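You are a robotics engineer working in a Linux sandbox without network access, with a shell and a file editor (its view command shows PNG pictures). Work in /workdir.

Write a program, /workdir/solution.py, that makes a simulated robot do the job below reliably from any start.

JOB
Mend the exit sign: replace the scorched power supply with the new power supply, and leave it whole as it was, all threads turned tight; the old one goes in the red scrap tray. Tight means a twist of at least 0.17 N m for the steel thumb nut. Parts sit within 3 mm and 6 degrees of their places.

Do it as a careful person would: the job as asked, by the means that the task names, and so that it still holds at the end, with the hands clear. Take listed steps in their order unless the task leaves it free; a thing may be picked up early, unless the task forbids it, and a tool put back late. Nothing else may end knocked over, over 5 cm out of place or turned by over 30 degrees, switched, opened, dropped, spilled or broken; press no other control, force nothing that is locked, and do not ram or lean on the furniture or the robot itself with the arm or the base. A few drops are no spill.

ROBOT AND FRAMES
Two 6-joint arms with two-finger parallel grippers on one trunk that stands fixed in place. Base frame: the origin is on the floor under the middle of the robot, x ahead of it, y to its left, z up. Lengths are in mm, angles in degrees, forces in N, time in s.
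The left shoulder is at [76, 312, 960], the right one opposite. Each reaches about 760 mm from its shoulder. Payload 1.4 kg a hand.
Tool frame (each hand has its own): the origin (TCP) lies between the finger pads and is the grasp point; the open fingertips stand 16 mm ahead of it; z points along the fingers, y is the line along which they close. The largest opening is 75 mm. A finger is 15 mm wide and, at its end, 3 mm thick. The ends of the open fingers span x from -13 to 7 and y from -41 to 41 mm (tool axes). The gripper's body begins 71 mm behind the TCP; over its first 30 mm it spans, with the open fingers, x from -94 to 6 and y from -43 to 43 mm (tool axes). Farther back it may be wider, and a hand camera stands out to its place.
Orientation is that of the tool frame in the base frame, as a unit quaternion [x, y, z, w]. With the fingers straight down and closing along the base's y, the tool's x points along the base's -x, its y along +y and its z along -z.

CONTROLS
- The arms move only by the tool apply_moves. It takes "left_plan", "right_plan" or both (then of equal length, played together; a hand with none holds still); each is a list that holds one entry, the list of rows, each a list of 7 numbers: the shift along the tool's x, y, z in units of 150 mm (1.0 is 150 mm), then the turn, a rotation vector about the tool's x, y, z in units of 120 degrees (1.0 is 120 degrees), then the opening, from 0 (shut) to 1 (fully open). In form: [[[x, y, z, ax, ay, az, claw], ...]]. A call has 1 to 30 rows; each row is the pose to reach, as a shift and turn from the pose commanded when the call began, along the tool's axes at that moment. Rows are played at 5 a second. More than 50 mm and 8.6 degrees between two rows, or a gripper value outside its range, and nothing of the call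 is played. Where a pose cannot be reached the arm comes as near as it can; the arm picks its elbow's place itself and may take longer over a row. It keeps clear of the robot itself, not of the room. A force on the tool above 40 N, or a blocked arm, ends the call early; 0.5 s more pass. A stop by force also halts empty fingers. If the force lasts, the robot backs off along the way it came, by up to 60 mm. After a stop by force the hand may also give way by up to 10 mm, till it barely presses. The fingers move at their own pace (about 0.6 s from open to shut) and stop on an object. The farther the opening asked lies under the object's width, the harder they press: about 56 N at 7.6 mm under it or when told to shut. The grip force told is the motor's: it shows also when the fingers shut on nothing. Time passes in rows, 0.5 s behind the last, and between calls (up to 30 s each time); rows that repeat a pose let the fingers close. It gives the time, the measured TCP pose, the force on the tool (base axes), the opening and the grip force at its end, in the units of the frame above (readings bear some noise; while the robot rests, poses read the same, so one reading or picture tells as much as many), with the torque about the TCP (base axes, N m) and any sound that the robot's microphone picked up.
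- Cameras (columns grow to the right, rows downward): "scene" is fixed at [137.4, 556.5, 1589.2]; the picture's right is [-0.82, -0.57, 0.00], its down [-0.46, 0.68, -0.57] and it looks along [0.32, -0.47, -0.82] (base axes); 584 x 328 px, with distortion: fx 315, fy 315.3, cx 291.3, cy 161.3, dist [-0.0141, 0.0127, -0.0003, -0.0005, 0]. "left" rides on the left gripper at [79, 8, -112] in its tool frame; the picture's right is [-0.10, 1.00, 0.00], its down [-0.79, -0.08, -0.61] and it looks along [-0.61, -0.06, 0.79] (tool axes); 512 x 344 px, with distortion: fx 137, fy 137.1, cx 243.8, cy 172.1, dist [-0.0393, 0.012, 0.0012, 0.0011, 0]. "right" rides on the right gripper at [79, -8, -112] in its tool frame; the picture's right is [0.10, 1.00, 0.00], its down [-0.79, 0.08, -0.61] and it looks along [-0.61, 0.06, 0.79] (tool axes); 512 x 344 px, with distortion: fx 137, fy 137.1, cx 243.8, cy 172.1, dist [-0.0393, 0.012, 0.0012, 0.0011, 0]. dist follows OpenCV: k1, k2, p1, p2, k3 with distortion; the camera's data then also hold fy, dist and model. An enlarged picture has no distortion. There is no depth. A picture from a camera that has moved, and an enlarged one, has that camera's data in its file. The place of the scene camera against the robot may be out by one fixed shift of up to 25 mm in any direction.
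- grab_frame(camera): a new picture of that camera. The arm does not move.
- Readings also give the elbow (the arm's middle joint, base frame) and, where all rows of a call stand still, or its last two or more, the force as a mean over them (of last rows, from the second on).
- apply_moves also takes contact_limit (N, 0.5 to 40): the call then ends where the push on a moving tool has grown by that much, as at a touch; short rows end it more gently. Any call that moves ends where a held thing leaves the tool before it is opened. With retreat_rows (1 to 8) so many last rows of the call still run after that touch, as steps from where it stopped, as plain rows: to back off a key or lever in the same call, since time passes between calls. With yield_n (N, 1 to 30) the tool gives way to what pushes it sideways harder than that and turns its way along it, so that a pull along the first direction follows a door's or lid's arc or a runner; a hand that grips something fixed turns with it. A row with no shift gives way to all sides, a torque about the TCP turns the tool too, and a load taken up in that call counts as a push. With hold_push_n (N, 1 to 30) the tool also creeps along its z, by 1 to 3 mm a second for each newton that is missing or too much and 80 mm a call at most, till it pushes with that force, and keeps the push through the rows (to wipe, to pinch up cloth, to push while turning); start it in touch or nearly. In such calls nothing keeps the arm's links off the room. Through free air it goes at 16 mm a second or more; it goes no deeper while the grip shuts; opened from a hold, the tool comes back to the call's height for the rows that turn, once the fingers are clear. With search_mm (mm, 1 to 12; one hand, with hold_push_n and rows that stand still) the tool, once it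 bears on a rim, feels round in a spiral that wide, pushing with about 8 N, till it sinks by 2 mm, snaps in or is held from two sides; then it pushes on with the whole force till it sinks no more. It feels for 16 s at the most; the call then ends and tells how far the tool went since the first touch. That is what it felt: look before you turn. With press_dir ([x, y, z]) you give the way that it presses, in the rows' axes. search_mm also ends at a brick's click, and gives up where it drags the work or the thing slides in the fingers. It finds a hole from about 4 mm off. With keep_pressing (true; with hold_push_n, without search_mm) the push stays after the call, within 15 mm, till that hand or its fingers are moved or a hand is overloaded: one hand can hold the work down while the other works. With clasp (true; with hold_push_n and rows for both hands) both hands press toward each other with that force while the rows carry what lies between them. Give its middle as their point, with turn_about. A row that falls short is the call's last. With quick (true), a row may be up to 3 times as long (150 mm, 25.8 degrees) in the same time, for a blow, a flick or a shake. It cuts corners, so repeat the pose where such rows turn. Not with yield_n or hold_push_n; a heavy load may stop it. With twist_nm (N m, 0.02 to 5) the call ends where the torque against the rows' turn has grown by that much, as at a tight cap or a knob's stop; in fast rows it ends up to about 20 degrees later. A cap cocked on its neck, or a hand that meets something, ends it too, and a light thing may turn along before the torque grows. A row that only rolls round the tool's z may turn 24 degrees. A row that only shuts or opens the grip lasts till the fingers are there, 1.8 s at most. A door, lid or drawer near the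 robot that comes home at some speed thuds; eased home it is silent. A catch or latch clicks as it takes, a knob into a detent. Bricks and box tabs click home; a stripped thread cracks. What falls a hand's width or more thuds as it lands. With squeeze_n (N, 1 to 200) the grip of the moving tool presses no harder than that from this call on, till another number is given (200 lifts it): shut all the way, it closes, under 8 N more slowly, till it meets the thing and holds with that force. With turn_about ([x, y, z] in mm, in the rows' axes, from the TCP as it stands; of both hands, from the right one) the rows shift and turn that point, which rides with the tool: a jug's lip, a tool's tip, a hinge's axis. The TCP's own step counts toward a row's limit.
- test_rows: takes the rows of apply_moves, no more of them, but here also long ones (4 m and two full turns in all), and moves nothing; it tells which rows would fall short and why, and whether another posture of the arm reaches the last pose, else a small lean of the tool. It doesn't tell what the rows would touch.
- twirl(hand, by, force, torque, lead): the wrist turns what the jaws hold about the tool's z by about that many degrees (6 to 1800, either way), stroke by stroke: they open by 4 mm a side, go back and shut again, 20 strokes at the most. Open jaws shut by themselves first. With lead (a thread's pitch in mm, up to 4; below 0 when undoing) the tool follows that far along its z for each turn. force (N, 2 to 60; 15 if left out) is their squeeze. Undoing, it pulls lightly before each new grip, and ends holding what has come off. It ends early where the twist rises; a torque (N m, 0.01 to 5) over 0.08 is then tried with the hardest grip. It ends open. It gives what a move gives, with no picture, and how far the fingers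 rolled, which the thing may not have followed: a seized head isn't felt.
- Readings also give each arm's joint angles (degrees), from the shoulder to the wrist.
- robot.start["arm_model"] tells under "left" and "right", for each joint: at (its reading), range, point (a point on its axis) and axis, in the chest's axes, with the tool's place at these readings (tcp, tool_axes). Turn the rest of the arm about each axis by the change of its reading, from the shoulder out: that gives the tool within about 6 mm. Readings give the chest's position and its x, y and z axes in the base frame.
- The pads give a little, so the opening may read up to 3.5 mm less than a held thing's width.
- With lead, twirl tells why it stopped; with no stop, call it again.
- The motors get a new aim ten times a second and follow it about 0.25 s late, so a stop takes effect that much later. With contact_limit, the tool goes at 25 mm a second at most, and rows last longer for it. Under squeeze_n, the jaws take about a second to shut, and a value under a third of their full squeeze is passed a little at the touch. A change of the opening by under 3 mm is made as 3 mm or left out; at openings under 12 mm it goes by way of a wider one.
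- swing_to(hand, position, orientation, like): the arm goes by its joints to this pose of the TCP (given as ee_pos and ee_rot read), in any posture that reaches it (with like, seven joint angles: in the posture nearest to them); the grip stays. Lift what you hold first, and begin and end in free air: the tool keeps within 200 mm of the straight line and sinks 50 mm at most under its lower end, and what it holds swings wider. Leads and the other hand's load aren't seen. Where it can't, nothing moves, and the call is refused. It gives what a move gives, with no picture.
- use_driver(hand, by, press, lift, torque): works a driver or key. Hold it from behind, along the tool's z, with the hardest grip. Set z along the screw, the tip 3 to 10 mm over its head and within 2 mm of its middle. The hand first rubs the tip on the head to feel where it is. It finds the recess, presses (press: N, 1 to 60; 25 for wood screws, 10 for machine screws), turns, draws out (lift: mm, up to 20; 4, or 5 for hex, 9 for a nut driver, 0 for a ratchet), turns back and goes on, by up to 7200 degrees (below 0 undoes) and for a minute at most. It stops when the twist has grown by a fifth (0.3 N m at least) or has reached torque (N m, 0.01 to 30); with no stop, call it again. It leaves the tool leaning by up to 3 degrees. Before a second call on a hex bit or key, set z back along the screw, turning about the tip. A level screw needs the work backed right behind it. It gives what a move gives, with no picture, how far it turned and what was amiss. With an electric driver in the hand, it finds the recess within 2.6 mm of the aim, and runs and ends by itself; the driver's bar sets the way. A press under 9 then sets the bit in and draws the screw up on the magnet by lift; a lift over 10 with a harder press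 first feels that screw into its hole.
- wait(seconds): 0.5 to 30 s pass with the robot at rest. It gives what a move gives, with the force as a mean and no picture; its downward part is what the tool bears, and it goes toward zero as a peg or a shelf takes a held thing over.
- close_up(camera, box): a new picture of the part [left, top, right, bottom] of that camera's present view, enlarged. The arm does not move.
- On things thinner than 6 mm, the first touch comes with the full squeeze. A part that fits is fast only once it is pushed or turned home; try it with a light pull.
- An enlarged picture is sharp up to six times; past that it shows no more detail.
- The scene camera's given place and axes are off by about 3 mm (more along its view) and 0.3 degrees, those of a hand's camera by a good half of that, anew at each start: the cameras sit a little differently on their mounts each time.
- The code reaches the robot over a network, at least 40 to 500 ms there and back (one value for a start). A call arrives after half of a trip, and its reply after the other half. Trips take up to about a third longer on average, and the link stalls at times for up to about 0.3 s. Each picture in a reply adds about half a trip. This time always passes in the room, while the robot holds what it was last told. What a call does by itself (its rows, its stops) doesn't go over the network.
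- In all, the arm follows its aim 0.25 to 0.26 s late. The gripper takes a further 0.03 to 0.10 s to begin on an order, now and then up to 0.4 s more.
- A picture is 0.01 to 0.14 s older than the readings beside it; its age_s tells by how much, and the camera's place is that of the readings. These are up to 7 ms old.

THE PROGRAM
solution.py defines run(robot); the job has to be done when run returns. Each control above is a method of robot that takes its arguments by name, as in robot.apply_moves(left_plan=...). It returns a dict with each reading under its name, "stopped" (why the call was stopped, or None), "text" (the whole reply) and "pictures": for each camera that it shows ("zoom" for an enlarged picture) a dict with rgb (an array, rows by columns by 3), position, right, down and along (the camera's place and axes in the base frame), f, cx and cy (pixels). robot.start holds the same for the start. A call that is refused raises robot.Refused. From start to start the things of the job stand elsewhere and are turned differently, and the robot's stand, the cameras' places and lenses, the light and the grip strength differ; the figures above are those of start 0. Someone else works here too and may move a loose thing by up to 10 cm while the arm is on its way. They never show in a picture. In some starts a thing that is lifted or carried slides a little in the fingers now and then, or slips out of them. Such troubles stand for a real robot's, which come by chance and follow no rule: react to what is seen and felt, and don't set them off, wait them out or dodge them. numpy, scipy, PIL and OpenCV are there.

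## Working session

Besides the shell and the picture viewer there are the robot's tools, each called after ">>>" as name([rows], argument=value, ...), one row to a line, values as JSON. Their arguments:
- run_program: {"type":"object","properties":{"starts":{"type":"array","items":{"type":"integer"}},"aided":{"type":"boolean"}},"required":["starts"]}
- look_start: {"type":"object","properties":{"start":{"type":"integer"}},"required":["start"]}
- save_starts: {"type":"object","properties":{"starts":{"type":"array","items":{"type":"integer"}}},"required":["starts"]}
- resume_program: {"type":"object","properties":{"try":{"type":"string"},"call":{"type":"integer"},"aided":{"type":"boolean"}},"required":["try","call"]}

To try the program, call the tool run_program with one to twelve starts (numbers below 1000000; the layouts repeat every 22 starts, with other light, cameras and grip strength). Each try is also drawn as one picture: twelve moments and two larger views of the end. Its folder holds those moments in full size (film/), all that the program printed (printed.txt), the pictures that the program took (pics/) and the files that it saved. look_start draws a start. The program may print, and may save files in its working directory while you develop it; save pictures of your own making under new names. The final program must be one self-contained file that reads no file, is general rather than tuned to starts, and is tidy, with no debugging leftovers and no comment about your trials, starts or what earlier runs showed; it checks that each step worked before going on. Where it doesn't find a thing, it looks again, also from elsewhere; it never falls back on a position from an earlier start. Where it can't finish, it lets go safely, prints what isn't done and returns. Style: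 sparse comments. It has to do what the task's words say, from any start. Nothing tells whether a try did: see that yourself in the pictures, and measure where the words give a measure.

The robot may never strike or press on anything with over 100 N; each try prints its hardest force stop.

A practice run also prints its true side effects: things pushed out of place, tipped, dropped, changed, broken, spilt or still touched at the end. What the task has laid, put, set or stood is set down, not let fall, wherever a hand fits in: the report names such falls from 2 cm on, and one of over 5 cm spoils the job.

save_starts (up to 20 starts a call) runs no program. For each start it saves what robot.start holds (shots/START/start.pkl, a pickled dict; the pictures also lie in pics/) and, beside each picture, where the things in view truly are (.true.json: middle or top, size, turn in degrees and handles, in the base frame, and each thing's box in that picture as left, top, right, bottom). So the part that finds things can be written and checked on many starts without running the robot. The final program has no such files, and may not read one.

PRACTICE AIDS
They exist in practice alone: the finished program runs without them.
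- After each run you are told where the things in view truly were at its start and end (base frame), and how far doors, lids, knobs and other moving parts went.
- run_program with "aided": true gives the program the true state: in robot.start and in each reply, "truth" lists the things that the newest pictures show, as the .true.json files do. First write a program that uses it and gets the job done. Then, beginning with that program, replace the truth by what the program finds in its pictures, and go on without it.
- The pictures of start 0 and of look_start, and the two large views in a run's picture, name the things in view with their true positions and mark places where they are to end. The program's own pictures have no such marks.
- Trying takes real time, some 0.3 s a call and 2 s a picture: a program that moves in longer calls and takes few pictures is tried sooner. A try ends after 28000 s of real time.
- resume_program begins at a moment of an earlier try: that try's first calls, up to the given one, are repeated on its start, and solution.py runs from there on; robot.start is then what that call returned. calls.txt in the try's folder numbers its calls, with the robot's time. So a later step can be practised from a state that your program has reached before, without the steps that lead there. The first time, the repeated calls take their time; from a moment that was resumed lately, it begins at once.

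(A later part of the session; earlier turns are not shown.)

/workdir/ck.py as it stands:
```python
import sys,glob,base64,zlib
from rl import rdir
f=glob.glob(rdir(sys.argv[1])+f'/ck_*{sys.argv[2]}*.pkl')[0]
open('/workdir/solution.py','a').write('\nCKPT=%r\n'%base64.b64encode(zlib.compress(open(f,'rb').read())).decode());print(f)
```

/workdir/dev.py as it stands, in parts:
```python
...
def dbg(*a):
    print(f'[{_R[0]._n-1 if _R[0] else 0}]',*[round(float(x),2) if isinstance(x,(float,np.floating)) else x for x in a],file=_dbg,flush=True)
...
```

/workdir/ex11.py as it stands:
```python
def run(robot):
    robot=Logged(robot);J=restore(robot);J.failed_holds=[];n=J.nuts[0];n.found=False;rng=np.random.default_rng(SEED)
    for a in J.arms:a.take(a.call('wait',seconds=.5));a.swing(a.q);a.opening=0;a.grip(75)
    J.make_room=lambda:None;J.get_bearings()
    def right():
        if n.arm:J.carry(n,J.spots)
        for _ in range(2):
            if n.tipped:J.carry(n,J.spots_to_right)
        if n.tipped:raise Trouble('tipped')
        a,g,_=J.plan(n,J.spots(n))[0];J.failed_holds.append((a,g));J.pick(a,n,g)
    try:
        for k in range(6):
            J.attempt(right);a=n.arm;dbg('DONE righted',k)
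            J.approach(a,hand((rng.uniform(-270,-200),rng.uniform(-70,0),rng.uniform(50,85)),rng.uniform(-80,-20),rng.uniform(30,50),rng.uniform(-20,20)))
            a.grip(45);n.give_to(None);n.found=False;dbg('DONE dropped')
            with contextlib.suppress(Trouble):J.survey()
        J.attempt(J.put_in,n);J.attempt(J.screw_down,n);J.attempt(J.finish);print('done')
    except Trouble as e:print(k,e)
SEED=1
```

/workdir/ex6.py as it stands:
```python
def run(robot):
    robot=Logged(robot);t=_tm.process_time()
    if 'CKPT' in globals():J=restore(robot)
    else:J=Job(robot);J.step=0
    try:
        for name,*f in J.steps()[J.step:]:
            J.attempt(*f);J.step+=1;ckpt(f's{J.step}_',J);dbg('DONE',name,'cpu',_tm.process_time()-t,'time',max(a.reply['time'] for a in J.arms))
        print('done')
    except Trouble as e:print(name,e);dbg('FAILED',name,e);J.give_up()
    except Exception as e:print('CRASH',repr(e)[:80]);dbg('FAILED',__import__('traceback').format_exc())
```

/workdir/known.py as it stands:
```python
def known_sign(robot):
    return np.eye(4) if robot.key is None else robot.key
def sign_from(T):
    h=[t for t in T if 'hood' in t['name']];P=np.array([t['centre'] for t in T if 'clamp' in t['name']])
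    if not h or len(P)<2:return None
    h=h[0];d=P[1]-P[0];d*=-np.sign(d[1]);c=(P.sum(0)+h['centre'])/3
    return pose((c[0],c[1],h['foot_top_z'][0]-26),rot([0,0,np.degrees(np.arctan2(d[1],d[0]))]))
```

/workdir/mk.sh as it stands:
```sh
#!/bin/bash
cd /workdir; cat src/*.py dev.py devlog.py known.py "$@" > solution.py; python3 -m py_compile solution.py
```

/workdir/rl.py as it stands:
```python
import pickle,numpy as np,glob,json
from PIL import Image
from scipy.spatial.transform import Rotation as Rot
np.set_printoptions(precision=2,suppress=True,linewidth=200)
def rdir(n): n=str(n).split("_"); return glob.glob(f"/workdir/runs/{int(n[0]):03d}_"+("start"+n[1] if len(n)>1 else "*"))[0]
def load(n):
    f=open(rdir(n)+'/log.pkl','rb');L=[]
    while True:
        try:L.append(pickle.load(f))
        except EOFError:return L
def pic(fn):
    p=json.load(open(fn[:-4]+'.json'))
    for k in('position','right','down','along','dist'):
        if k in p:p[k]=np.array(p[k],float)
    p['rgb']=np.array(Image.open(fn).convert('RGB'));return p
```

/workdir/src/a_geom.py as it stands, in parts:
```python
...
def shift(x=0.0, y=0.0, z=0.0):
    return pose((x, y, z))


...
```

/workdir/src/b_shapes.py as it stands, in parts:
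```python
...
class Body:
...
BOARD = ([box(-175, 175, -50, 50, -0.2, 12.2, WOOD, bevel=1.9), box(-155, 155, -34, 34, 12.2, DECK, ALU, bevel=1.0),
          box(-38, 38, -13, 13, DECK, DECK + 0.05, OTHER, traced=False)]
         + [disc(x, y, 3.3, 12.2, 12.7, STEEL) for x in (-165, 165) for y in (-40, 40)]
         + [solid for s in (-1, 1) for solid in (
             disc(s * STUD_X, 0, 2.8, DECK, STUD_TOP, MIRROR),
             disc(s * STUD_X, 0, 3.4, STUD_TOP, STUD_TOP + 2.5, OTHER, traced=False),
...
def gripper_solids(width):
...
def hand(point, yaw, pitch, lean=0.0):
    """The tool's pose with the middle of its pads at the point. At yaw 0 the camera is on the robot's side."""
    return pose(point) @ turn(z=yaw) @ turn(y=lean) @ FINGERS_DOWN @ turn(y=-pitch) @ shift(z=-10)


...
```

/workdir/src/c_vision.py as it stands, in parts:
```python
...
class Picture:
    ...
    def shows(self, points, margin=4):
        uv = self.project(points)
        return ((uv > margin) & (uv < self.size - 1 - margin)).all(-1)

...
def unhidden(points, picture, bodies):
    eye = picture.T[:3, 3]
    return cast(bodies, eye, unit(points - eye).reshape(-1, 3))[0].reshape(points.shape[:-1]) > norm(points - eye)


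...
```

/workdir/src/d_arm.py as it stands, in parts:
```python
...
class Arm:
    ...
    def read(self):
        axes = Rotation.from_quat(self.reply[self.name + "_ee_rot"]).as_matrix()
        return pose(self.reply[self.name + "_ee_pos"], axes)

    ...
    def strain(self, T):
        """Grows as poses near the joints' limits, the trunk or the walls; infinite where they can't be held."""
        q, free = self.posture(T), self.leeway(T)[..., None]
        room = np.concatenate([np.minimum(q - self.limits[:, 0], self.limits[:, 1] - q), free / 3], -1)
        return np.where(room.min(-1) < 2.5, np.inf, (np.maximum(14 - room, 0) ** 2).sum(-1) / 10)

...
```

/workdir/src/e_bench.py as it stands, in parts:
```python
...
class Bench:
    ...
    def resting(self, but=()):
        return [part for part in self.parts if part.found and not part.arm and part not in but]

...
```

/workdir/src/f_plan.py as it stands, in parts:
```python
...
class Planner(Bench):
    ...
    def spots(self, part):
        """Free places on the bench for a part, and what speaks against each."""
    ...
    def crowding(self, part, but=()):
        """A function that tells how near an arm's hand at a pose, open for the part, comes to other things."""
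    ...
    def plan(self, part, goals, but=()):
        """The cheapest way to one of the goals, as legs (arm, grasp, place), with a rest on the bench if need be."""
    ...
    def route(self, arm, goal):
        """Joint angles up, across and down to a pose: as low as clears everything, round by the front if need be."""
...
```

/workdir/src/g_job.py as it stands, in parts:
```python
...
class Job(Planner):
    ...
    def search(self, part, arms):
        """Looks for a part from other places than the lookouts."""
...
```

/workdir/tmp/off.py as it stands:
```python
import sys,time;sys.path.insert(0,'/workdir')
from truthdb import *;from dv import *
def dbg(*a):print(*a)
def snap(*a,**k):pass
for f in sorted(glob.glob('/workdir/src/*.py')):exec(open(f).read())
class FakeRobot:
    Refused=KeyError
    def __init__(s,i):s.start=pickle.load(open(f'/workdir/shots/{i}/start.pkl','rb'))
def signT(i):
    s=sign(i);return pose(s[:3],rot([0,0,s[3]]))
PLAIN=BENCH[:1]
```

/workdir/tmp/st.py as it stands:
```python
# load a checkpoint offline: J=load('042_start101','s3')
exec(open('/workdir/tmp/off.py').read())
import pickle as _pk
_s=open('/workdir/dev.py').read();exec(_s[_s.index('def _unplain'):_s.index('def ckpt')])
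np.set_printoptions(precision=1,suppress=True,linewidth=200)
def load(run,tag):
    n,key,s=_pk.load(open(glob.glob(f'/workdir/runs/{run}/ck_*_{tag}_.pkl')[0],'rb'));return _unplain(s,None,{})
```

>>> resume_program(try="059_start17358", call=373)

```text
start 17358: the program ran to its end; ended at 2130 s after 358 calls; force stops 0; side effects: none; picture: runs/061_start17358/film.png
truly, at the start (base frame, mm): green sign hood middle [508.0, 101.0, 779.0], turned -87.0 degrees; black end clamp middle [502.0, 228.0, 782.0], turned -87.0 degrees; black end clamp middle [513.0, -27.0, 782.0], turned 93.0 degrees; new power supply middle [473.0, 403.0, 747.0], turned -125.0 degrees; steel thumb nut middle [502.0, 234.0, 810.0], turned -87.0 degrees; steel thumb nut middle [514.0, -33.0, 810.0], turned -87.0 degrees; scrap tray top [523.0, -178.0, 739.0], turned -96.0 degrees; blue plug lead middle [368.0, 527.0, 738.0]; red plug lead middle [363.0, 643.0, 738.0]; blue barrel plug middle [456.0, 498.0, 742.0], turned -87.0 degrees; blue barrel plug middle [453.0, 564.0, 742.0], turned -87.0 degrees; red barrel plug middle [451.0, 613.0, 742.0], turned -87.0 degrees; red barrel plug middle [448.0, 679.0, 742.0], turned -87.0 degrees; red scrap tray middle [523.0, -178.0, 750.0], turned -96.0 degrees
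truly, at the end (base frame, mm): green sign hood middle [508.0, 101.0, 779.0], turned -87.0 degrees; black end clamp middle [501.0, 229.0, 782.0], turned -87.0 degrees; black end clamp middle [513.0, -27.0, 782.0], turned 92.0 degrees; steel thumb nut middle [502.0, 234.0, 810.0], turned -107.0 degrees; steel thumb nut middle [514.0, -33.0, 810.0], turned -82.0 degrees; scorched power supply middle [522.0, -180.0, 751.0], turned 99.0 degrees; scrap tray top [523.0, -178.0, 739.0], turned -96.0 degrees; red scrap tray middle [523.0, -178.0, 750.0], turned -96.0 degrees; exit sign leaflet middle [658.0, 167.0, 884.0], turned -87.0 degrees; blue barrel plug middle [456.0, 498.0, 742.0], turned -87.0 degrees; blue plug lead middle [368.0, 527.0, 738.0]; blue barrel plug middle [453.0, 564.0, 742.0], turned -87.0 degrees
done
```

```bash
cd /workdir && cat > sd.py <<'E'
import sys,re
L=open(f'runs/{sys.argv[1]}/dbg.txt').read().split('\n');o=''
for a,b in zip(['']+L,L):
    m=re.search(r'rivals \[\(([\d.]+)',a);n=re.search(r'find .*?(\w+) \[\(([\d.]+), \(0, (.*?), 0\), (\d+), \D*?(-?\d+)\., *(-?\d+)\., *(-?\d+)',b)
    if n:o+=f" {n[2]}/{m[1] if m else ''}L{n[3]}@{n[5]},{n[6]},{abs(int(n[7]))}#{n[4]}" if float(n[2])>0.66 else ' .'
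    if 'TROUBLE' in b:o+=' !'+b.split(']')[0][1:]+b.split('TROUBLE')[1].replace('the left thumb nut ','')[:26]
    if 'righted' in b:print(o,'OK');o=''
print(o)
E
python3 sd.py 061_start17358
```

```text
 0.83/1.35L90@-210,-38,0#104 0.96/L0@-144,-93,0#139 OK
 0.97/1.6L180@-219,36,0#244 0.97/L0@-200,-67,0#291 OK
 0.92/1.38L90@-193,-39,0#397 0.96/L0@-143,-93,0#435 OK
 0.97/1.59L180@-199,-7,0#538 0.97/L0@-198,-63,0#576 OK
 0.96/L0@-255,-48,0#587 OK
 0.98/1.6L180@-192,12,0#693 0.97/L0@-200,-67,0#732 OK
 0.98/L0@-233,-58,0#743
```

```bash
cd /workdir && sed -i 's/rng.uniform(-270,-200),rng.uniform(-70,0),rng.uniform(50,85)),rng.uniform(-80,-20),rng.uniform(30,50),rng.uniform(-20,20)/rng.uniform(-170,-115),rng.uniform(-35,15),rng.uniform(108,120)),rng.uniform(-80,-20),rng.uniform(20,35),0/; s/^SEED=1/SEED=2/; s/range(6)/range(9)/' ex11.py; ./mk.sh ex11.py && python3 ck.py 58_154 s13
```

```text
/workdir/runs/058_start154/ck_331_s13_.pkl
```

>>> resume_program(try="059_start17358", call=373)

```text
start 17358: the program ran to its end; ended at 3740 s after 1028 calls; force stops 0; side effects: none; picture: runs/062_start17358/film.png
truly, at the start (base frame, mm): green sign hood middle [508.0, 101.0, 779.0], turned -87.0 degrees; black end clamp middle [502.0, 228.0, 782.0], turned -87.0 degrees; black end clamp middle [513.0, -27.0, 782.0], turned 93.0 degrees; new power supply middle [473.0, 403.0, 747.0], turned -125.0 degrees; steel thumb nut middle [502.0, 234.0, 810.0], turned -87.0 degrees; steel thumb nut middle [514.0, -33.0, 810.0], turned -87.0 degrees; scrap tray top [523.0, -178.0, 739.0], turned -96.0 degrees; blue plug lead middle [368.0, 527.0, 738.0]; red plug lead middle [363.0, 643.0, 738.0]; blue barrel plug middle [456.0, 498.0, 742.0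], turned -87.0 degrees; blue barrel plug middle [453.0, 564.0, 742.0], turned -87.0 degrees; red barrel plug middle [451.0, 613.0, 742.0], turned -87.0 degrees; red barrel plug middle [448.0, 679.0, 742.0], turned -87.0 degrees; red scrap tray middle [523.0, -178.0, 750.0], turned -96.0 degrees
truly, at the end (base frame, mm): green sign hood middle [508.0, 101.0, 779.0], turned -87.0 degrees; black end clamp middle [502.0, 229.0, 782.0], turned -88.0 degrees; black end clamp middle [513.0, -27.0, 782.0], turned 92.0 degrees; steel thumb nut middle [577.0, 222.0, 743.0], turned -138.0 degrees; steel thumb nut middle [514.0, -33.0, 810.0], turned -82.0 degrees; scorched power supply middle [522.0, -180.0, 751.0], turned 99.0 degrees; scrap tray top [523.0, -178.0, 739.0], turned -96.0 degrees; red scrap tray middle [523.0, -178.0, 750.0], turned -96.0 degrees; exit sign leaflet middle [659.0, 167.0, 884.0], turned -87.0 degrees; blue barrel plug middle [455.0, 498.0, 742.0], turned -89.0 degrees; blue plug lead middle [367.0, 530.0, 738.0]; blue barrel plug middle [453.0, 564.0, 742.0], turned -88.0 degrees
4 the left thumb nut is not to be seen
```

```bash
cd /workdir && python3 sd.py 062_start17358 | cut -c1-700
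```

```text
 0.86/1.26L90@-210,-38,0#104 . . . 0.7/1.01L42@-521,-115,0#544 . . . . 0.96/L0@-144,-93,0#1019 OK
 . . . . 0.75/1.05L42@-518,-123,0#1562 . . 0.82/1.32L180@-388,-133,0#1894 0.96/L0@-194,-56,0#1953 OK
 0.81/1.52L180@-84,-72,0#2059 !506 stopped in row 6 (left ha 0.98/1.64L180@-143,-82,0#2189 0.97/L0@-4,-107,0#2226 OK
 . . 0.82/1.07L90@-142,-46,108#2549 . 0.9/1.41L90@-221,-195,0#2769 0.96/L0@-144,-92,0#2809 OK
 0.7/0.97L42@-517,-113,0#2912 . . . . . . . . . . . . . 0.71/1.24L42@243,-76,19#4418 . . . . . . . . . . . . . . . . . . . . . . . . . . . . . . !705 is not where it was . . . . 0.74/0.91L90@-558,-32,0#8041 . 0.73/0.94L42@281,-83,25#8261 . . . . . . . . . . . . . . . . . . . . . . . . . . . . . . . . . . . . . . . . !801 is not to be seen . . . . 0.7/1.02L42@-518,-108,0#12929 . . . . . . . . . . . . . . . . . . . . 0.69/1.18L90@-547,-31,0#15128 . . . . . . . . . . . . . . . !891 is not to be seen . 0.73/1.08L42@-518,-125,0#16875 . . . . . . . . . . . . . . . . . . . . . . . . . . . . . . . . . . . . . . . . . !983 is not to be seen 0.74/0.82L90@-557,-31,0#21245 0.7/1.0L42@-518,-113,0#21355 .
```

```bash
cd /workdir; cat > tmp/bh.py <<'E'
exec(open('/workdir/tmp/st.py').read())
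def dbg(*a):pass
for run in('058_start154','058_start159','057_start144','058_start158'):
    J=load(run,'s11');J.failed_holds=[];J.reserved=[];o=[]
    for n,s in zip(J.nuts,(-1,1)):
        keep=n.T
        for x,y in((118,65),(118,80),(160,65),(160,85),(200,80)):
            n.T=shift(s*x,y,0)
            try:
                a,g,_=J.plan(n,J.spots(n))[0];o.append(f'{s*x},{y}:{J.crowding(n)(a,n.T@g):.0f}')
            except Trouble:o.append(f'{s*x},{y}:--')
        n.T=keep
    for a in J.arms:
        for p in((270,30,180),(150,10,230)):
            T=np.array([hand((a.side*p[0],*p[1:]),yaw*a.side,pi) for yaw in(75,100,50) for pi in(25,40)]);k=a.strain(T).argmin()
            try:J.route(a,T[k]);r='ok'
            except Trouble:r='blocked'
            a.lens.T=T[k]@a.mount;Q=np.array([(a.side*x,y,10.) for x in(60,118,160) for y in(65,80)])
            o.append(f'{a.name[0]}{p[0]} {r} sees {int((a.lens.shows(Q)&unhidden(Q,a.lens,[Body(BOARD),*J.resting(),Body(gripper_solids(46),T[k])])).sum())}')
    print(run[9:],' '.join(o))
E
./mk.sh ex6.py; timeout 550 python3 tmp/bh.py
```

```text
(no output)
```

```bash
cd /workdir; ps aux --sort=-%cpu | head -4 | cut -c1-150; timeout 200 python3 -u -c "
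import faulthandler;faulthandler.dump_traceback_later(180)
exec(open('tmp/bh.py').read())" 2>&1 | cut -c1-260 | tail -12
```

```text
USER       PID %CPU %MEM    VSZ   RSS TTY      STAT START   TIME COMMAND
root         1  0.4  0.3  67320 14492 ?        S<Ll Jan03   5:05 /process_api --firecracker-init --addr 0.0.0.0:2024 --max-ws-buffer-size 32768 --bloc
root     21115  0.2  0.0      0     0 ?        I    15:04   0:16 [kdamond.0]
Timeout (0:03:00)!
Thread 0x00007fdd338bc780 (most recent call first):
  File "<string>", line 47 in distance
  File "<string>", line 103 in distance
  File "<string>", line 139 in leeway
  File "<string>", line 144 in strain
  File "<string>", line 83 in effort
  File "<string>", line 100 in cheapest
  File "<string>", line 73 in plan
  File "<string>", line 10 in <module>
  File "<string>", line 3 in <module>
```

```bash
cd /workdir && ps aux | grep -c "bh.py" ; pkill -f bh.py; cat fin.sh; wc -l src/*; cat src/e_bench.py
```

```text
1
#!/bin/bash
cd /workdir; cat src/*.py | grep -v '#DEV' > solution.py; python3 -m py_compile solution.py
   85 src/a_geom.py
  278 src/b_shapes.py
  202 src/c_vision.py
  282 src/d_arm.py
  314 src/e_bench.py
  209 src/f_plan.py
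  451 src/g_job.py
 1821 total


# ---------------------------------------------------------------- the bench and what lies on it

CELL = 3.0
FLOOR = np.stack(np.meshgrid(np.arange(-540, 541, CELL), np.arange(-330, 241, CELL), 0.0, indexing="ij"), -1)[:, :, 0]
FLOOR_POINTS = FLOOR[20:-20:20, 20::20].reshape(-1, 3)
BOARD_POINTS = Body(BOARD[:1]).cloud(20)
WALL = [box(-5000, 5000, -5000, 5000, 900, 910, WHITE, traced=False)]
Guess = collections.namedtuple("Guess", "merit share lie T")
Guess = collections.namedtuple("Guess", "merit share lie T id", defaults=[0])  #DEV


def cells(points):
    index = np.round((points[..., :2] - FLOOR[0, 0, :2]) / CELL).astype(int)
    return tuple(np.clip(index[..., k], 0, FLOOR.shape[k] - 1) for k in (0, 1))


def relief(bodies, below=np.inf):
    """A height map of the bodies, or of their solids that reach below a height."""
    heights = np.zeros(FLOOR.shape[:2], np.float32)
    solids = [apply(body.T, solid.corners) for body in bodies for solid in body.solids]
    for corners in sorted(solids, key=lambda corners: corners[:, 2].max()):
        if corners[:, 2].min() < below:
            outline = cv2.convexHull(np.column_stack(cells(corners)[::-1]).astype(np.int32))
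            cv2.fillConvexPoly(heights, outline, float(corners[:, 2].max()))
    return heights


def widen(heights, by):
    size = 2 * int(round(by / CELL)) + 1
    return cv2.dilate(heights, cv2.getStructuringElement(cv2.MORPH_ELLIPSE, (size, size)))


def closed(mask):
    return cv2.morphologyEx(np.uint8(mask), cv2.MORPH_CLOSE, np.ones((3, 3)))


def depth_into(mask):
    return CELL * cv2.distanceTransform(mask.astype(np.uint8), cv2.DIST_L2, 5)


def guess_heights(mask):
    """Unknown things count as the taller the wider they are, and broad ones behind the sign as rising to the back."""
    depth = depth_into(mask)
    broad = mask & (widen(depth, 24) > 12) & (FLOOR[..., 1] > 66) & (np.abs(FLOOR[..., 0]) < 345)
    behind = CELL * np.cumsum(np.maximum.accumulate(broad, axis=1), axis=1, dtype=np.float32)
    return np.clip(np.maximum(np.minimum(5 * (depth - CELL), 60 + 2 * depth), 3 * widen(behind, 9)), 0, 310)


def blobs(mask, least=6):
    """The pixels of each connected patch, the largest first."""
    _, labels, stats, _ = cv2.connectedComponentsWithStats(mask.astype(np.uint8))
    return [np.argwhere(labels == k)[:, ::-1] for k in 1 + np.argsort(-stats[1:, 4])[:30] if stats[k, 4] >= least]


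def rectangle(points):
    """Middle, sides (the longer first) and yaw of the smallest level rectangle round the points."""
    middle, sides, yaw = cv2.minAreaRect(points[:, :2].astype(np.float32))
    return np.r_[middle, points[0, 2]], np.sort(sides)[::-1], yaw + 90 * (sides[0] < sides[1])


class Bench:
    """Keeps track of the sign, the loose parts and the free room, by the hands' cameras."""

    def __init__(self, robot):
        self.arms = [Arm(robot, "left"), Arm(robot, "right")]
        ends = {"left": shift(-STUD_X, 0, DECK), "right": shift(STUD_X, 0, DECK) @ turn(z=180)}
        self.nuts = [Part(f"{side} thumb nut", NUT, end @ shift(z=CLAMP_HEIGHT), STEEL, 11.0, (0,), STUD_TOP, 0.4)
                     for side, end in ends.items()]
        self.clamps = [Part(f"{side} end clamp", CLAMP, end, BLACK, 30.0, (0, 6), STUD_TOP, 1.0)
                       for side, end in ends.items()]
        self.hood = Part("hood", HOOD, shift(z=DECK), GREEN, 24.0, (10, 30, 50), RIB_TOP, 2.0)
        self.old = Part("scorched supply", SCORCHED, shift(z=POCKET), BROWN, 16.5, (0, 10, 20), DECK)
        self.new = Part("new supply", SUPPLY, shift(z=POCKET), BLUE, 16.5, (0, 10, 20), DECK, 1.5)
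        self.tray = Part("scrap tray", TRAY, np.eye(4), RED)
        self.parts = [self.hood, *self.clamps, *self.nuts, self.old, self.tray, self.new]
        self.tray.found = self.new.found = False
        self.bare, self.taken = np.zeros((2,) + FLOOR.shape[:2], bool)
        self.clutter, self.berth = np.zeros((2,) + FLOOR.shape[:2], np.float32)

    def resting(self, but=()):
        return [part for part in self.parts if part.found and not part.arm and part not in but]

    def held(self, arm):
        return [part for part in self.parts if part.arm is arm]

    def hands(self):
        return [body for arm in self.arms for body in (arm.gripper(), *self.held(arm))]

    def around(self, part):
        bench = BENCH[:1] if part and (part.T[1, 3] > 50 or not part.found) else BENCH
        return [Body(bench), Body(BOARD)] + [body for body in self.resting() + self.hands() if body is not part]

    def heights(self, but=()):
        return np.maximum(relief([Body(BOARD)] + self.resting(but)), self.clutter)

    def other(self, arm):
        return self.arms[arm is self.arms[0]]

    def calibrate(self, arm):
        """Finds how the camera sits on the hand from the outline of the open fingers."""
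        picture = arm.picture(apply(arm.tool, [(0, 0, -5)]))
        fit = Fit([picture], [arm.gripper()], arm.tool, (2, 2, 2, 0.15, 0.15, 0.15), 5, [Body(WALL, picture.T)])
        if fit.share > 0.5:
            arm.mount = inv(fit.D @ arm.tool) @ picture.T
        snap(fit, "fingers")  #DEV

    def find_sign(self, arm):
        """Looks for the green hood, and from the sign's edges finds where the arm stands."""
        arm.set_base(np.eye(4))
        wide = arm.picture()
        eye = wide.T[:3, 3]
        tint = wide.features - np.median(wide.features, (0, 1))
        green = closed((tint[..., 1] < -0.4) & (tint[..., 2] < 0.25))
        sign = [Body(BOARD), self.hood, *self.clamps, *self.nuts]
        for pixels in blobs(green, 25)[:4]:
            middle, sides, yaw = rectangle(wide.on_level(pixels, eye[2] - 250))
            way = (middle - eye) * 235 / sides[0]
            yaw = -90 + wrap(yaw + 90, 180)
            if not 120 < -way[2] < 600:
                continue
            guesses = [pose(eye + scale * way) @ turn(z=yaw) @ shift(z=-50)
                       for scale in (1, 0.94, 1.06, 0.88, 1.12, 1.2)]
            picture = arm.picture(apply(guesses[0], BOARD_POINTS * 1.15 + (0, 0, 40)))
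            for guess in guesses:
                fit = Fit([picture], [body.moved(guess) for body in sign], guess, (30, 30, 30, 3, 3, 10), 30,
                          [arm.gripper()], [Body(BENCH, guess)])
                snap(fit, "find")  #DEV
                if fit.share > 0.7 and fit.count > 80:
                    seen = inv(fit.D @ guess) @ arm.tool
                    arm.set_base(level(pose(seen[:3, 3], seen[:3, :3] @ arm.tool[:3, :3].T)) @ pose(-arm.tool[:3, 3]))
                    arm.learn(seen, np.diag([4, 4, 4, 0.1, 0.1, 0.1]))
                    return self.look(arm).sure
        return False

    def look(self, arm, *points):
        """A picture of the sign and the points. It is sure if the sign in it has told where the hand truly is."""
        arm.correction = np.eye(4)
        picture = arm.picture(np.vstack([BOARD_POINTS, *points]))
        own = [arm.gripper(), *self.held(arm)]
        marks = [Body(BOARD)] + [part for part in (self.hood, self.old) if part.is_home()]
        rest = [Body(BENCH)] + self.resting(marks) + [self.other(arm).gripper(), *self.held(self.other(arm))]
        spread = arm.spread()
        within = 2 * norm(spread[:3]) + norm(spread[3:]) * norm(arm.tool[:3, 3]) / 40
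        fit = best_fit([picture], marks, pose(arm.tool[:3, 3]), [(spread * k, within * k) for k in (1, 3)], own, rest)
        picture.sure = fit.share > 0.62 and fit.count > 25
        snap(fit, "look", arm.name, spread, gap(arm.tool, inv(fit.D) @ arm.tool))  #DEV
        if picture.sure:
            seen = inv(fit.D) @ arm.tool
            arm.learn(seen, fit.covariance)
            arm.correction = inv(arm.tool) @ seen
            picture.T = seen @ arm.mount
        return picture

    def measure(self, part, pictures, *ranges):
        """Corrects a part's pose by its edges; False where the pictures don't show it there."""
        fit = best_fit(pictures, [part], part.arm.tool @ shift(z=10) if part.arm else part.T, ranges, self.around(part))
        snap(fit, part.name, gap(part.T, fit.D @ part.T))  #DEV
        if fit.share < (0.38 if part.shape is NUT and not part.arm else 0.52) or fit.count < 10:
            return False
        part.T = fit.D @ part.T
        return True

    def tint(self, picture):
        """The picture's colours, with its brightness and colour cast taken out."""
        spots = FLOOR[30:-30:3, 52:-66:3].reshape(-1, 3)
        spots = spots[picture.shows(spots) & unhidden(spots, picture, self.around(None)[1:])]
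        if not len(spots):
            raise Trouble("the bench is not in view")
        return picture.features + LOOK[TABLE] - np.median(sample(picture.features, picture.project(spots)), 0)

    def patches(self, part, picture):
        """Unexplained patches of a part's colour: how unlike the part each is, and its pose on what lies under it."""
        size, eye = np.sort(np.ptp(part.points[:, :2], axis=0))[::-1], picture.T[:3, 3]
        rays = picture.rays(np.indices(picture.size).T)
        depth, surface = (a.reshape(rays.shape[:2]) for a in cast(self.around(part), eye, rays.reshape(-1, 3)))
        tint = self.tint(picture)
        own, known = (norm((tint - LOOK[material]) / SPREAD[material]) for material in (part.material, surface // 2))
        alike = norm((LOOK - LOOK[part.material]) / (SPREAD + SPREAD[part.material])) < 0.9
        match = (own < np.minimum(known, 2.8)) & (cv2.dilate(np.uint8(alike[surface // 2]), np.ones((3, 3))) == 0)
        ground = relief([Body(BOARD), *self.resting()])
        for pixels in blobs(cv2.morphologyEx(closed(match), cv2.MORPH_OPEN, np.ones((2, 2)))):
            # It lies on what is seen behind it, or on something higher that the line of sight passes over.
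            behind = max(np.median((eye[2] + depth * rays[..., 2])[pixels[:, 1], pixels[:, 0]]), 0)
            for under in (behind, *np.unique(ground[ground > behind + 20])):
                middle, sides, yaw = rectangle(picture.on_level(pixels, under + part.height * 0.6))
                if abs(middle[0]) < 560 and under < STUD_TOP - 1 and under in (behind, ground[cells(middle)]):
                    odd, far = norm(np.log(sides / (size + part.height / 2))), norm(middle - [part.T[:3, 3], eye]).sum()
                    yield odd + far / 800 + self.clutter[cells(middle)] / 200, shift(*middle[:2], under) @ turn(z=yaw)

    def identify(self, part, place, arms):
        """The best guess of how and where a part lies near a place."""
        around, frame = self.around(part), apply(place, part.points * 1.6)
        pictures, guesses = [arms[0].picture(frame)], []
        ground = -widen(-relief([Body(BOARD), *self.resting()]), 3)

        def landed(lie, T):
            """The pose at which the part, moved along the line of sight, comes down on something."""
            sight = pictures[0].T[:3, 3] - T[:3, 3]
            steps = np.arange(20, -20, -0.5)[:, None] * sight / sight[2]
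            touches = headroom(Body(laid(part.shape, lie), T).corners() + steps[:, None], ground) < 0.3
            return T if norm(T[:2, 3] - part.home[:2, 3]) < 5 or not touches[-1] else pose(steps[touches.argmax()]) @ T

        def consider(lie, T, spread=(15, 15, 2.5, 0.3, 0.3, 20)):
            body = Body(laid(part.shape, lie), T)
            fits = [Fit([picture], [body], T, spread, spread[0] + 4, around) for picture in pictures]
            share, count, sought = np.transpose([(fit.share, fit.count, fit.sought) for fit in fits])
            T = landed(lie, fits[0].D @ T)
            under = relief([Body(body.solids, T)]) > 0
            propped = np.any((ground > 0)[under] | ~self.bare[under])
            doubt = 0.03 * (lie != UPRIGHT) + (0.08 if propped else 0.4) * (tilt_of(T) > 1.5)
            merit = np.average(share, weights=sought) + 0.15 * np.log1p(count.sum()) - doubt
            guesses.append(Guess(merit, share[0] * (count[0] > 12), lie, T))
            guesses[-1] = guesses[-1]._replace(id=fits[0].id)  #DEV

        def best(count):
            kinds = {}
            for guess in sorted(guesses, key=lambda guess: -guess.merit):
                kinds.setdefault((guess.lie, round(yaw_of(guess.T) / 20)), guess)
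            return list(kinds.values())[:count]

        for lie in [UPRIGHT] + LIES.get(part.material, []):
            ends = Body(laid(part.shape, lie)).corners()[:, 0]
            for yaw in range(0, 30 if part.shape is NUT and lie[1] % 180 == 0 else 360, 30):
                consider(lie, place @ turn(z=yaw) @ shift(-(ends.min() + ends.max()) / 2))
            if lie == UPRIGHT and best(1)[0].share > 0.87:
                return best(1)[0]
        # The place may be that of one end only, and the part may lean on something.
        for guess, by in itertools.product(best(4), (-0.4, -0.2, 0.2, 0.4)):
            consider(guess.lie, guess.T @ shift(by * part.length))
        for guess, yaw in itertools.product(best(4), (90, 180, 270)):
            consider(guess.lie, guess.T @ turn(z=yaw))
        for guess, yaw, by in itertools.product(best(2), (0, 180), (-0.14, -0.07, 0, 0.07, 0.14)):
            consider(UPRIGHT, guess.T @ turn(z=yaw) @ shift(by * part.length), (8, 5, 2.5, 0.3, 0.3, 5))
        for guess, tilt in itertools.product(best(4), ((0, 0), (20, 0), (-20, 0), (0, 20), (0, -20))):
            leaning = guess.T @ shift(z=part.height / 2 + 4) @ turn(*tilt) @ shift(z=-part.height / 2)
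            consider(guess.lie, leaning, (8, 8, 4, 10, 10, 15))
        pictures += [arm.picture(frame) for arm in arms[1:]]
        finalists, guesses = best(8), []
        for guess in finalists:
            consider(guess.lie, guess.T, (2.5, 2.5, 2.5, 0.1, 0.1, 2))
        dbg("rivals", [(round(float(g.merit), 2), g.lie, round(yaw_of(g.T))) for g in best(3)])  #DEV
        return best(1)[0]

    def find_on_stud(self, nut, arms):
        seat = shift(z=THREAD / 2) @ nut.home
        pictures = [arm.picture(apply(seat, nut.points * 1.6)) for arm in arms]
        fit = best_fit(pictures, [Body(NUT, seat)], seat, [((0.7, 0.7, 3, 1, 1, 0.1), 4, shift(z=z)) for z in (3, -3)],
                       self.around(nut))
        snap(fit, "on stud", gap(nut.home, fit.D @ seat))  #DEV
        if fit.share > 0.58 and fit.count > 12:
            nut.T, nut.found = fit.D @ seat, True
        return nut.found

    def find(self, part, views):
        """Looks for a part from close up: at the likeliest patches, and where it was last. True if it is found."""
        arms = [arm for arm, _ in views]
        if part.solids is NUT and self.find_on_stud(part, arms):
            return True
        patches = [(odd, arm, place) for arm, wide in views for odd, place in self.patches(part, wide)]
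        leads, guesses = [patch[1:] for patch in sorted(patches, key=lambda patch: patch[0])[:7]], []
        leads[2:2] = [(arm, part.home if part.over_home(part.T) else level(part.T)) for arm in arms]
        busy = widen(np.uint8(self.taken | (relief([self.tray]) * self.tray.found > 10)), 12)
        for arm, place in leads:
            guess = self.identify(part, place, [arm] + [other for other in arms if other is not arm])
            dbg("find", part.name, [(round(float(guess.share), 2), guess.lie, guess.id, as_vector(guess.T).round())], tru(part))  #DEV
            share = guess.share - 0.04 * sum(norm(guess.T[:3, 3] - point) < 20 for point in part.missed_at)
            if share > 0.66 and guess.merit > (1.35 if busy[cells(guess.T[:3, 3])] else 1.1):
                guesses.append((share + guess.merit, guess, arm))
            if share > 0.8 and guess.merit > 1.3:
                break
        if guesses:
            _, guess, arm = max(guesses, key=lambda entry: entry[0])
            part.lay(guess.lie)
            part.T, part.found = guess.T, True
            self.read_label(part, arm.picture(apply(part.T, part.points)))
        return part.found

    def read_label(self, part, picture):
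        """Turns a part's frame so that the print on its top reads along x; True if it had to."""
        if part.tipped or part.material not in DARK_MARKS:
            return False
        marks = np.array([apply(part.T @ turn(z=yaw), DARK_MARKS[part.material]) for yaw in (0, 180)])
        steep = unit(picture.T[:3, 3] - marks)[..., 2] > 0.3
        seen = (steep & picture.shows(marks) & unhidden(marks, picture, self.around(part))).all(0)
        dark, light = (np.log(sample(picture.rgb, picture.project(marks))[..., 0] + 6) * seen).mean(1)
        dbg("label", dark, light)  #DEV
        if dark > light + 0.02:
            part.T = part.T @ turn(z=180)
        return dark > light + 0.02

    def chart(self, pictures):
        """Updates the map of the bench: where it is bare, and where other things stand."""
        bare, taken = np.zeros((2,) + FLOOR.shape[:2], bool)
        for picture in pictures:
            in_view = picture.shows(FLOOR) & unhidden(FLOOR, picture, self.around(None)[1:])
            plain = norm((sample(self.tint(picture), picture.project(FLOOR)) - LOOK[TABLE]) / SPREAD[TABLE]) < 2.6
            bare |= in_view & plain
            taken |= (depth_into(in_view) > 10) & ~plain
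        self.taken = (self.taken | taken) & ~bare
        self.bare = cv2.medianBlur(np.uint8((self.bare | bare) & ~self.taken), 3) > 0
        behind_front = np.cumsum(depth_into(self.bare) > 15, axis=1) > 0
        known = widen(relief(self.resting()), 6) > 0
        unknown = ~self.bare & ~known & behind_front
        self.clutter = guess_heights(self.taken & unknown)
        # The berth to keep where there is room allows for a foot that the sign hides.
        foot = (FLOOR[..., 1] > 70) & (np.abs(FLOOR[..., 0]) < 200) & (widen(np.uint8(self.taken), 42) > 0)
        self.berth = guess_heights((self.taken | foot) & unknown)
        # Walls may stand where the bench ends, at the right and at the back.
        walls = np.percentile(FLOOR[self.bare][:, :2], 99.5, axis=0)
        self.clutter[(FLOOR[..., :2] > walls - 6).any(-1)] = 1000
        for arm in self.arms:
            arm.walls = walls
```

```bash
cd /workdir && sed -i 's/self.tray.found > 10)), 12)/self.tray.found > 10)), 18)/' src/e_bench.py && cat src/f_plan.py
```

```text
# ---------------------------------------------------------------- planning

PITCHES = (5, 12, 20, 25, 30, 35, 40)
RIGHTING_PITCHES = (-30, -26, 5, 20, 30, 38, 42)
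LEANS = (0, -7, 7, -14, 14, -21, 21, -28, 28)
REGRASP_COST = 8.0
STROKE_STEP = 7
BACK_OFF = shift(z=-70)


def headroom(points, heights):
    return (points[..., 2] - heights[cells(points)]).min(-1)


class Planner(Bench):
    """Chooses hands, grips, places on the bench and ways between them."""

    def __init__(self, robot):
        super().__init__(robot)
        self.reserved, self.failed_holds = [], []

    def spots(self, part):
        """Free places on the bench for a part, and what speaks against each."""
        kept = [body for owner, body in self.reserved if owner is not part]
        bare = self.bare | (widen(relief([part], below=5), 9) > 0)
        room = depth_into(bare & (np.maximum(self.heights([part]), relief(kept, below=55)) == 0))
        middles = FLOOR[::4, ::4][room[::4, ::4] > part.width / 2 + 6]
        from_edge = middles[:, 1] - np.percentile(FLOOR[self.bare][:, 1], 0.5)
        unhandy = norm(middles - part.home[:3, 3]) / 60 + np.maximum(90 - from_edge, 0) / 9
        top, places, costs = part.points[part.points[:, 2] > part.height - 2], [], []
        for yaw in range(0, 360, 30 if part.round else 15):
            clear = room[cells(middles[:, None] + apply(turn(z=yaw), top))].min(1)
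            places += [pose(middle) @ turn(z=yaw) for middle in middles[clear > 7]]
            costs += list((np.maximum(26 - clear, 0) ** 2 / 60 + unhandy)[clear > 7])
        return np.reshape(places, (-1, 4, 4)), np.array(costs)

    def spots_in_tray(self, part):
        walls = widen(relief([self.tray]), 9)
        places = [level(self.tray.T) @ shift(x, y, TRAY_FLOOR) @ turn(z=yaw)
                  for x in (-24, -12, 0, 12, 24) for y in (-40, -20, 0, 20, 40) for yaw in range(0, 360, 15)]
        places = np.array([T for T in places if headroom(apply(T, part.points), walls) > -3])
        return places, norm(places[:, :2, 3] - self.tray.T[:2, 3]) / 15

    def spots_to_right(self, part):
        """Poses just over the bench in which a tipped part is turned back so far that it settles on its next face."""
        places, costs = self.spots(part)
        back = turn(*-np.clip(part.lie[:2], (-60, -68), (60, 68))) @ shift(z=-part.height / 2)
        return places @ shift(z=(10 if part.lie[0] else 3) - apply(back, part.points)[:, 2].min()) @ back, 2 * costs

    def crowding(self, part, but=()):
        """A function that tells how near an arm's hand at a pose, open for the part, comes to other things."""
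        heights = self.heights([part, *but])
        near = widen(heights, (part.opening - part.width) / 8)
        far = (3, widen(heights, 9)), (3, widen(self.berth, 15)), (20, self.berth), (12, widen(self.clutter, 6))
        points = gripper_points(part.opening)
        margin = np.r_[np.clip(-points[:, 2] / 5, 0, 10), np.full(len(WRIST_MOTOR), 10)][:, None] * (0, 0, 1)

        def cost(arm, tool):
            at = arm.hull(tool, points)
            if headroom(at - margin / 3, near) < 0:
                return np.inf
            return sum(toll for toll, widened in far if headroom(at - margin, widened) < 0)
        return cost

    def plan(self, part, goals, but=()):
        """The cheapest way to one of the goals, as legs (arm, grasp, place), with a rest on the bench if need be."""
        for slack in (22, 8):
            part.opening = min(round(part.width) + slack, 75)
            cost, legs = self.cheapest(part, *goals, np.zeros((0, 4, 4)), np.zeros(0), but)
            if cost > REGRASP_COST + 2:
                cost, legs = self.cheapest(part, *goals, *self.spots(part), but)
            if legs:
                dbg("plan", part.name, cost, slack, [(a.name, g[:3, 3].round(), round(180 - tilt_of(g)), p[:2, 3].round(), round(yaw_of(p)), round(bearing(-(p @ g)[:, 1]))) for a, g, p in legs])  #DEV
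                return legs
        self.reserved = []
        raise Trouble(f"there is no way to move the {part.name}")

    def cheapest(self, part, goals, goal_costs, spots, spot_costs, but):
        def effort(arm, tools):
            to_sign = -tools[:, :2, 3] / np.maximum(norm(tools[:, :2, 3]), 100)[:, None]
            strain = arm.strain(tools) + arm.strain(shift(z=max(part.rim - part.home[2, 3], 30) + 12) @ tools)
            averted = norm(to_sign) + (to_sign * unit(tools[:, :2, 0])).sum(1)
            return strain / 2 + 2 * averted + np.maximum(arm.overreach(tools) - 80, 0) / 40

        places, crowding = np.concatenate([[part.T], goals, spots]), self.crowding(part, but)
        holds, table = [], []
        yaws, pitches = range(0, 360, 30) if part.round else (-90, 90), RIGHTING_PITCHES if part.tipped else PITCHES
        for arm, yaw, pitch, (k, along) in itertools.product(self.arms, yaws, pitches, enumerate(part.grip_places)):
            # A part may be picked with the hand leaning sideways, but is not seated from such a grip.
            grasps = np.array([turn(z=yaw) @ hand((0, -along, part.grip_height), 0, pitch, lean) for lean in LEANS])
            picks = effort(arm, part.T @ grasps) + np.abs(LEANS) * (3 if part.is_home() else 1.5)
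            picks += [crowding(arm, tool) if np.isfinite(pick) else 0 for pick, tool in zip(picks, part.T @ grasps)]
            for lean in {0, picks.argmin()}:
                grasp = grasps[lean]
                from_failed = np.array([norm(gap(failed, grasp)) for one, failed in self.failed_holds if one is arm])
                awkward = (pitch - 20) ** 2 / 150 + k / 2 + abs(LEANS[lean]) + 5 * np.exp(-from_failed / 40).sum()
                holds.append((arm, grasp))
                table.append(effort(arm, places @ grasp) + awkward)
                if lean and any(part.over_home(goal) for goal in goals[:1]):
                    table[-1][1:1 + len(goals)] = np.inf
        table, checked = np.array(table), set()
        if part.arm:
            holds.append((part.arm, inv(part.place)))
            table = np.vstack([table, effort(part.arm, places @ inv(part.place))])
            table[:-1, 0], table[-1, 0] = np.inf, 0
            checked.add((len(holds) - 1, 0))
        while True:
            leave, arrive = table[:, 0], table[:, 1:1 + len(goals)] + goal_costs
            finish = arrive.min(1, initial=np.inf)
            first, second = (table[:, 1 + len(goals):] + end[:, None] for end in (leave, finish))
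            direct, relay = leave + finish, first.min(0) + second.min(0) + spot_costs + REGRASP_COST
            cost, last, legs = relay.min(initial=direct.min()), direct.argmin(), []
            if np.isinf(cost):
                return cost, legs
            if cost < direct.min():
                spot = relay.argmin()
                last, legs = second[:, spot].argmin(), [(first[:, spot].argmin(), 1 + len(goals) + spot)]
            legs.append((last, 1 + arrive[last].argmin()))
            unchecked = {(legs[0][0], 0), (last, legs[0][1]), *legs} - checked
            if not unchecked:
                return cost, [(*holds[hold], places[place]) for hold, place in legs]
            for hold, place in unchecked:
                table[hold, place] += crowding(holds[hold][0], places[place] @ holds[hold][1])
            checked |= unchecked

    def reserve(self, part, legs):
        """Keeps the room free that these legs will need."""
        start = part.T
        for _, grasp, place in legs:
            hands = [Body(gripper_solids(part.opening), T @ grasp) for T in (start, place)]
            self.reserved += [(part, body) for body in (Body(part.solids, place), *hands)]
            start = place

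    def meeting(self, part):
        """A pose in the air for a tipped part that one hand holds, and a grasp on its top for the other hand."""
        def effort(arm, tools):
            return arm.strain(tools) + arm.strain(tools @ BACK_OFF) + np.maximum(arm.overreach(tools), 0) / 20

        giver, taker, held = part.arm, self.other(part.arm), inv(part.place)
        crowding, heights = self.crowding(part), widen(self.heights(), 24)
        middles = np.array([shift(x, y, z) for x in range(-300, 101, 80) for y in (-120, -60) for z in (140, 210)])
        turns = np.array([turn(z=yaw) @ turn(y=slope) @ turn(roll) for yaw in range(0, 360, 18)
                          for slope in range(-72, 73, 18) for roll in range(-126, 127, 18)])
        places = (middles[:, None] @ turns).reshape(-1, 4, 4)
        places = places[np.isfinite(giver.strain(places @ held))]
        pads = -20 * np.sign(held[0, 3]), 0, part.upright_grip[0]
        grasps = [lying(part.shape, part.lie) @ hand(pads, yaw, pitch) for yaw in (-90, 90) for pitch in (5, 20, 28)]
        costs = effort(giver, places @ held) + [effort(taker, places @ grasp) for grasp in grasps]
        costs += (places[:, 2, 3] - places[:, 1, 3]) / 60
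        for hold, k in zip(*np.unravel_index(costs.argsort(None)[:np.isfinite(costs).sum()], costs.shape)):
            hands = (giver, places[k] @ held), (taker, places[k] @ grasps[hold])
            crowded = any(crowding(arm, T) for arm, tool in hands for T in (tool, tool @ BACK_OFF))
            if not crowded and headroom(apply(places[k], part.points), heights) > 20:
                dbg("meeting", costs[hold, k], places[k][:3, 3], places[k][:3, 0], [arm.posture(tool).round() for arm, tool in hands])  #DEV
                return places[k], grasps[hold]
        raise Trouble(f"there is no way to right the {part.name}")

    def stroke(self, nut):
        """The arm, the pitch and the yaws of the hand that give the longest easy stroke on a nut."""
        crowding, yaws = self.crowding(nut), np.arange(-140, 141, STROKE_STEP)
        point, best = apply(nut.home, (0, 0, nut.grip_height)), (np.inf,)
        for arm, pitch in itertools.product(self.arms, PITCHES):
            tools = np.array([hand(point, yaw, pitch) for yaw in yaws])
            costs = np.maximum(arm.strain(tools), arm.strain(shift(z=30) @ tools))
            costs += [crowding(arm, tool) for tool in tools]
            costs += (pitch - 20) ** 2 / 300 + np.abs(yaws - 45 * np.sign(point[0])) / 100 - 8
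            for a, b in itertools.combinations(range(len(yaws) + 1), 2):
                if 5 < b - a <= 22 and costs[a:b].sum() < best[0]:
                    best = costs[a:b].sum(), arm, pitch, yaws[a:b]
        if np.isinf(best[0]):
            raise Trouble("no hand can turn the thumb nut")
        dbg("stroke", best[0], best[1].name, best[2], best[3][[0, -1]])  #DEV
        return best[1:]

    def route(self, arm, goal):
        """Joint angles up, across and down to a pose: as low as clears everything, round by the front if need be."""
        def clear(tools, close):
            return all(arm.leeway(T) > -close / 10 and headroom(arm.hull(T, points), maps[close]) > 9 for T in tools)

        # Height maps with ever less margin, by what it costs to pass that close.
        wide = widen(self.heights(), 12)
        maps = {0: np.maximum(wide, widen(self.berth, 33)), 100: np.maximum(wide, widen(self.berth, 15)), 200: wide,
                400: np.maximum(np.minimum(wide, STUD_TOP + 3), self.clutter)}
        loads = [apply(part.place, part.points) for part in self.held(arm)]
        points = np.vstack([gripper_points(round(max(arm.width, arm.opening))), *loads])
        ends, rises = [arm.forward(arm.q)[0], goal], np.arange(0, 300, 8)
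        _, front, low = np.minimum(*ends)[:3, 3]
        within_reach = [max(rises * np.isfinite(arm.strain([shift(z=rise) for rise in rises] @ T))) for T in ends]
        # Each way: its cost, how far back and how high it runs, how far it may rise over its ends, how close it passes.
        ways = [(rise + detour + slant + close, front + aside, low + rise, lifts, close)
                for rise in rises for close in maps for detour, aside in ((0, np.inf), (60, 0), (80, -50), (100, -100))
                for slant, lifts in ((0, [300, 300]), (20, within_reach), (30, [24, 24]))]
        for _, y, z, lifts, close in sorted(ways):
            over = [shift(z=np.clip(z - T[2, 3], 0, lift)) @ T for T, lift in zip(ends, lifts)]
            stops = [over[0], *[shift(0, y - T[1, 3], max(z - T[2, 3], 0)) @ T for T in ends if T[1, 3] > y], over[1]]
            if not clear(stops, close):
                continue
            with contextlib.suppress(Trouble):
                up = over[:1] if over[0][2, 3] > ends[0][2, 3] else []
                across = [arm.solve(up[0]) if up else arm.q]
                for A, B in zip(stops, stops[1:]):
                    count = 2 * int(norm(gap(A, B) * (1, 1, 1, 3, 3, 3)) / 22) + 3
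                    across += list(np.linspace(across[-1], arm.solve(B), count)[1:])
                if clear((arm.forward(q)[0] for q in across), close):
                    dbg("route", y, z, lifts, close)  #DEV
                    return arm.trace(arm.q, up, 12) + across[::2] + arm.trace(across[-1], [goal], 12)
        raise Trouble(f"the {arm.name} hand's way is blocked")
```

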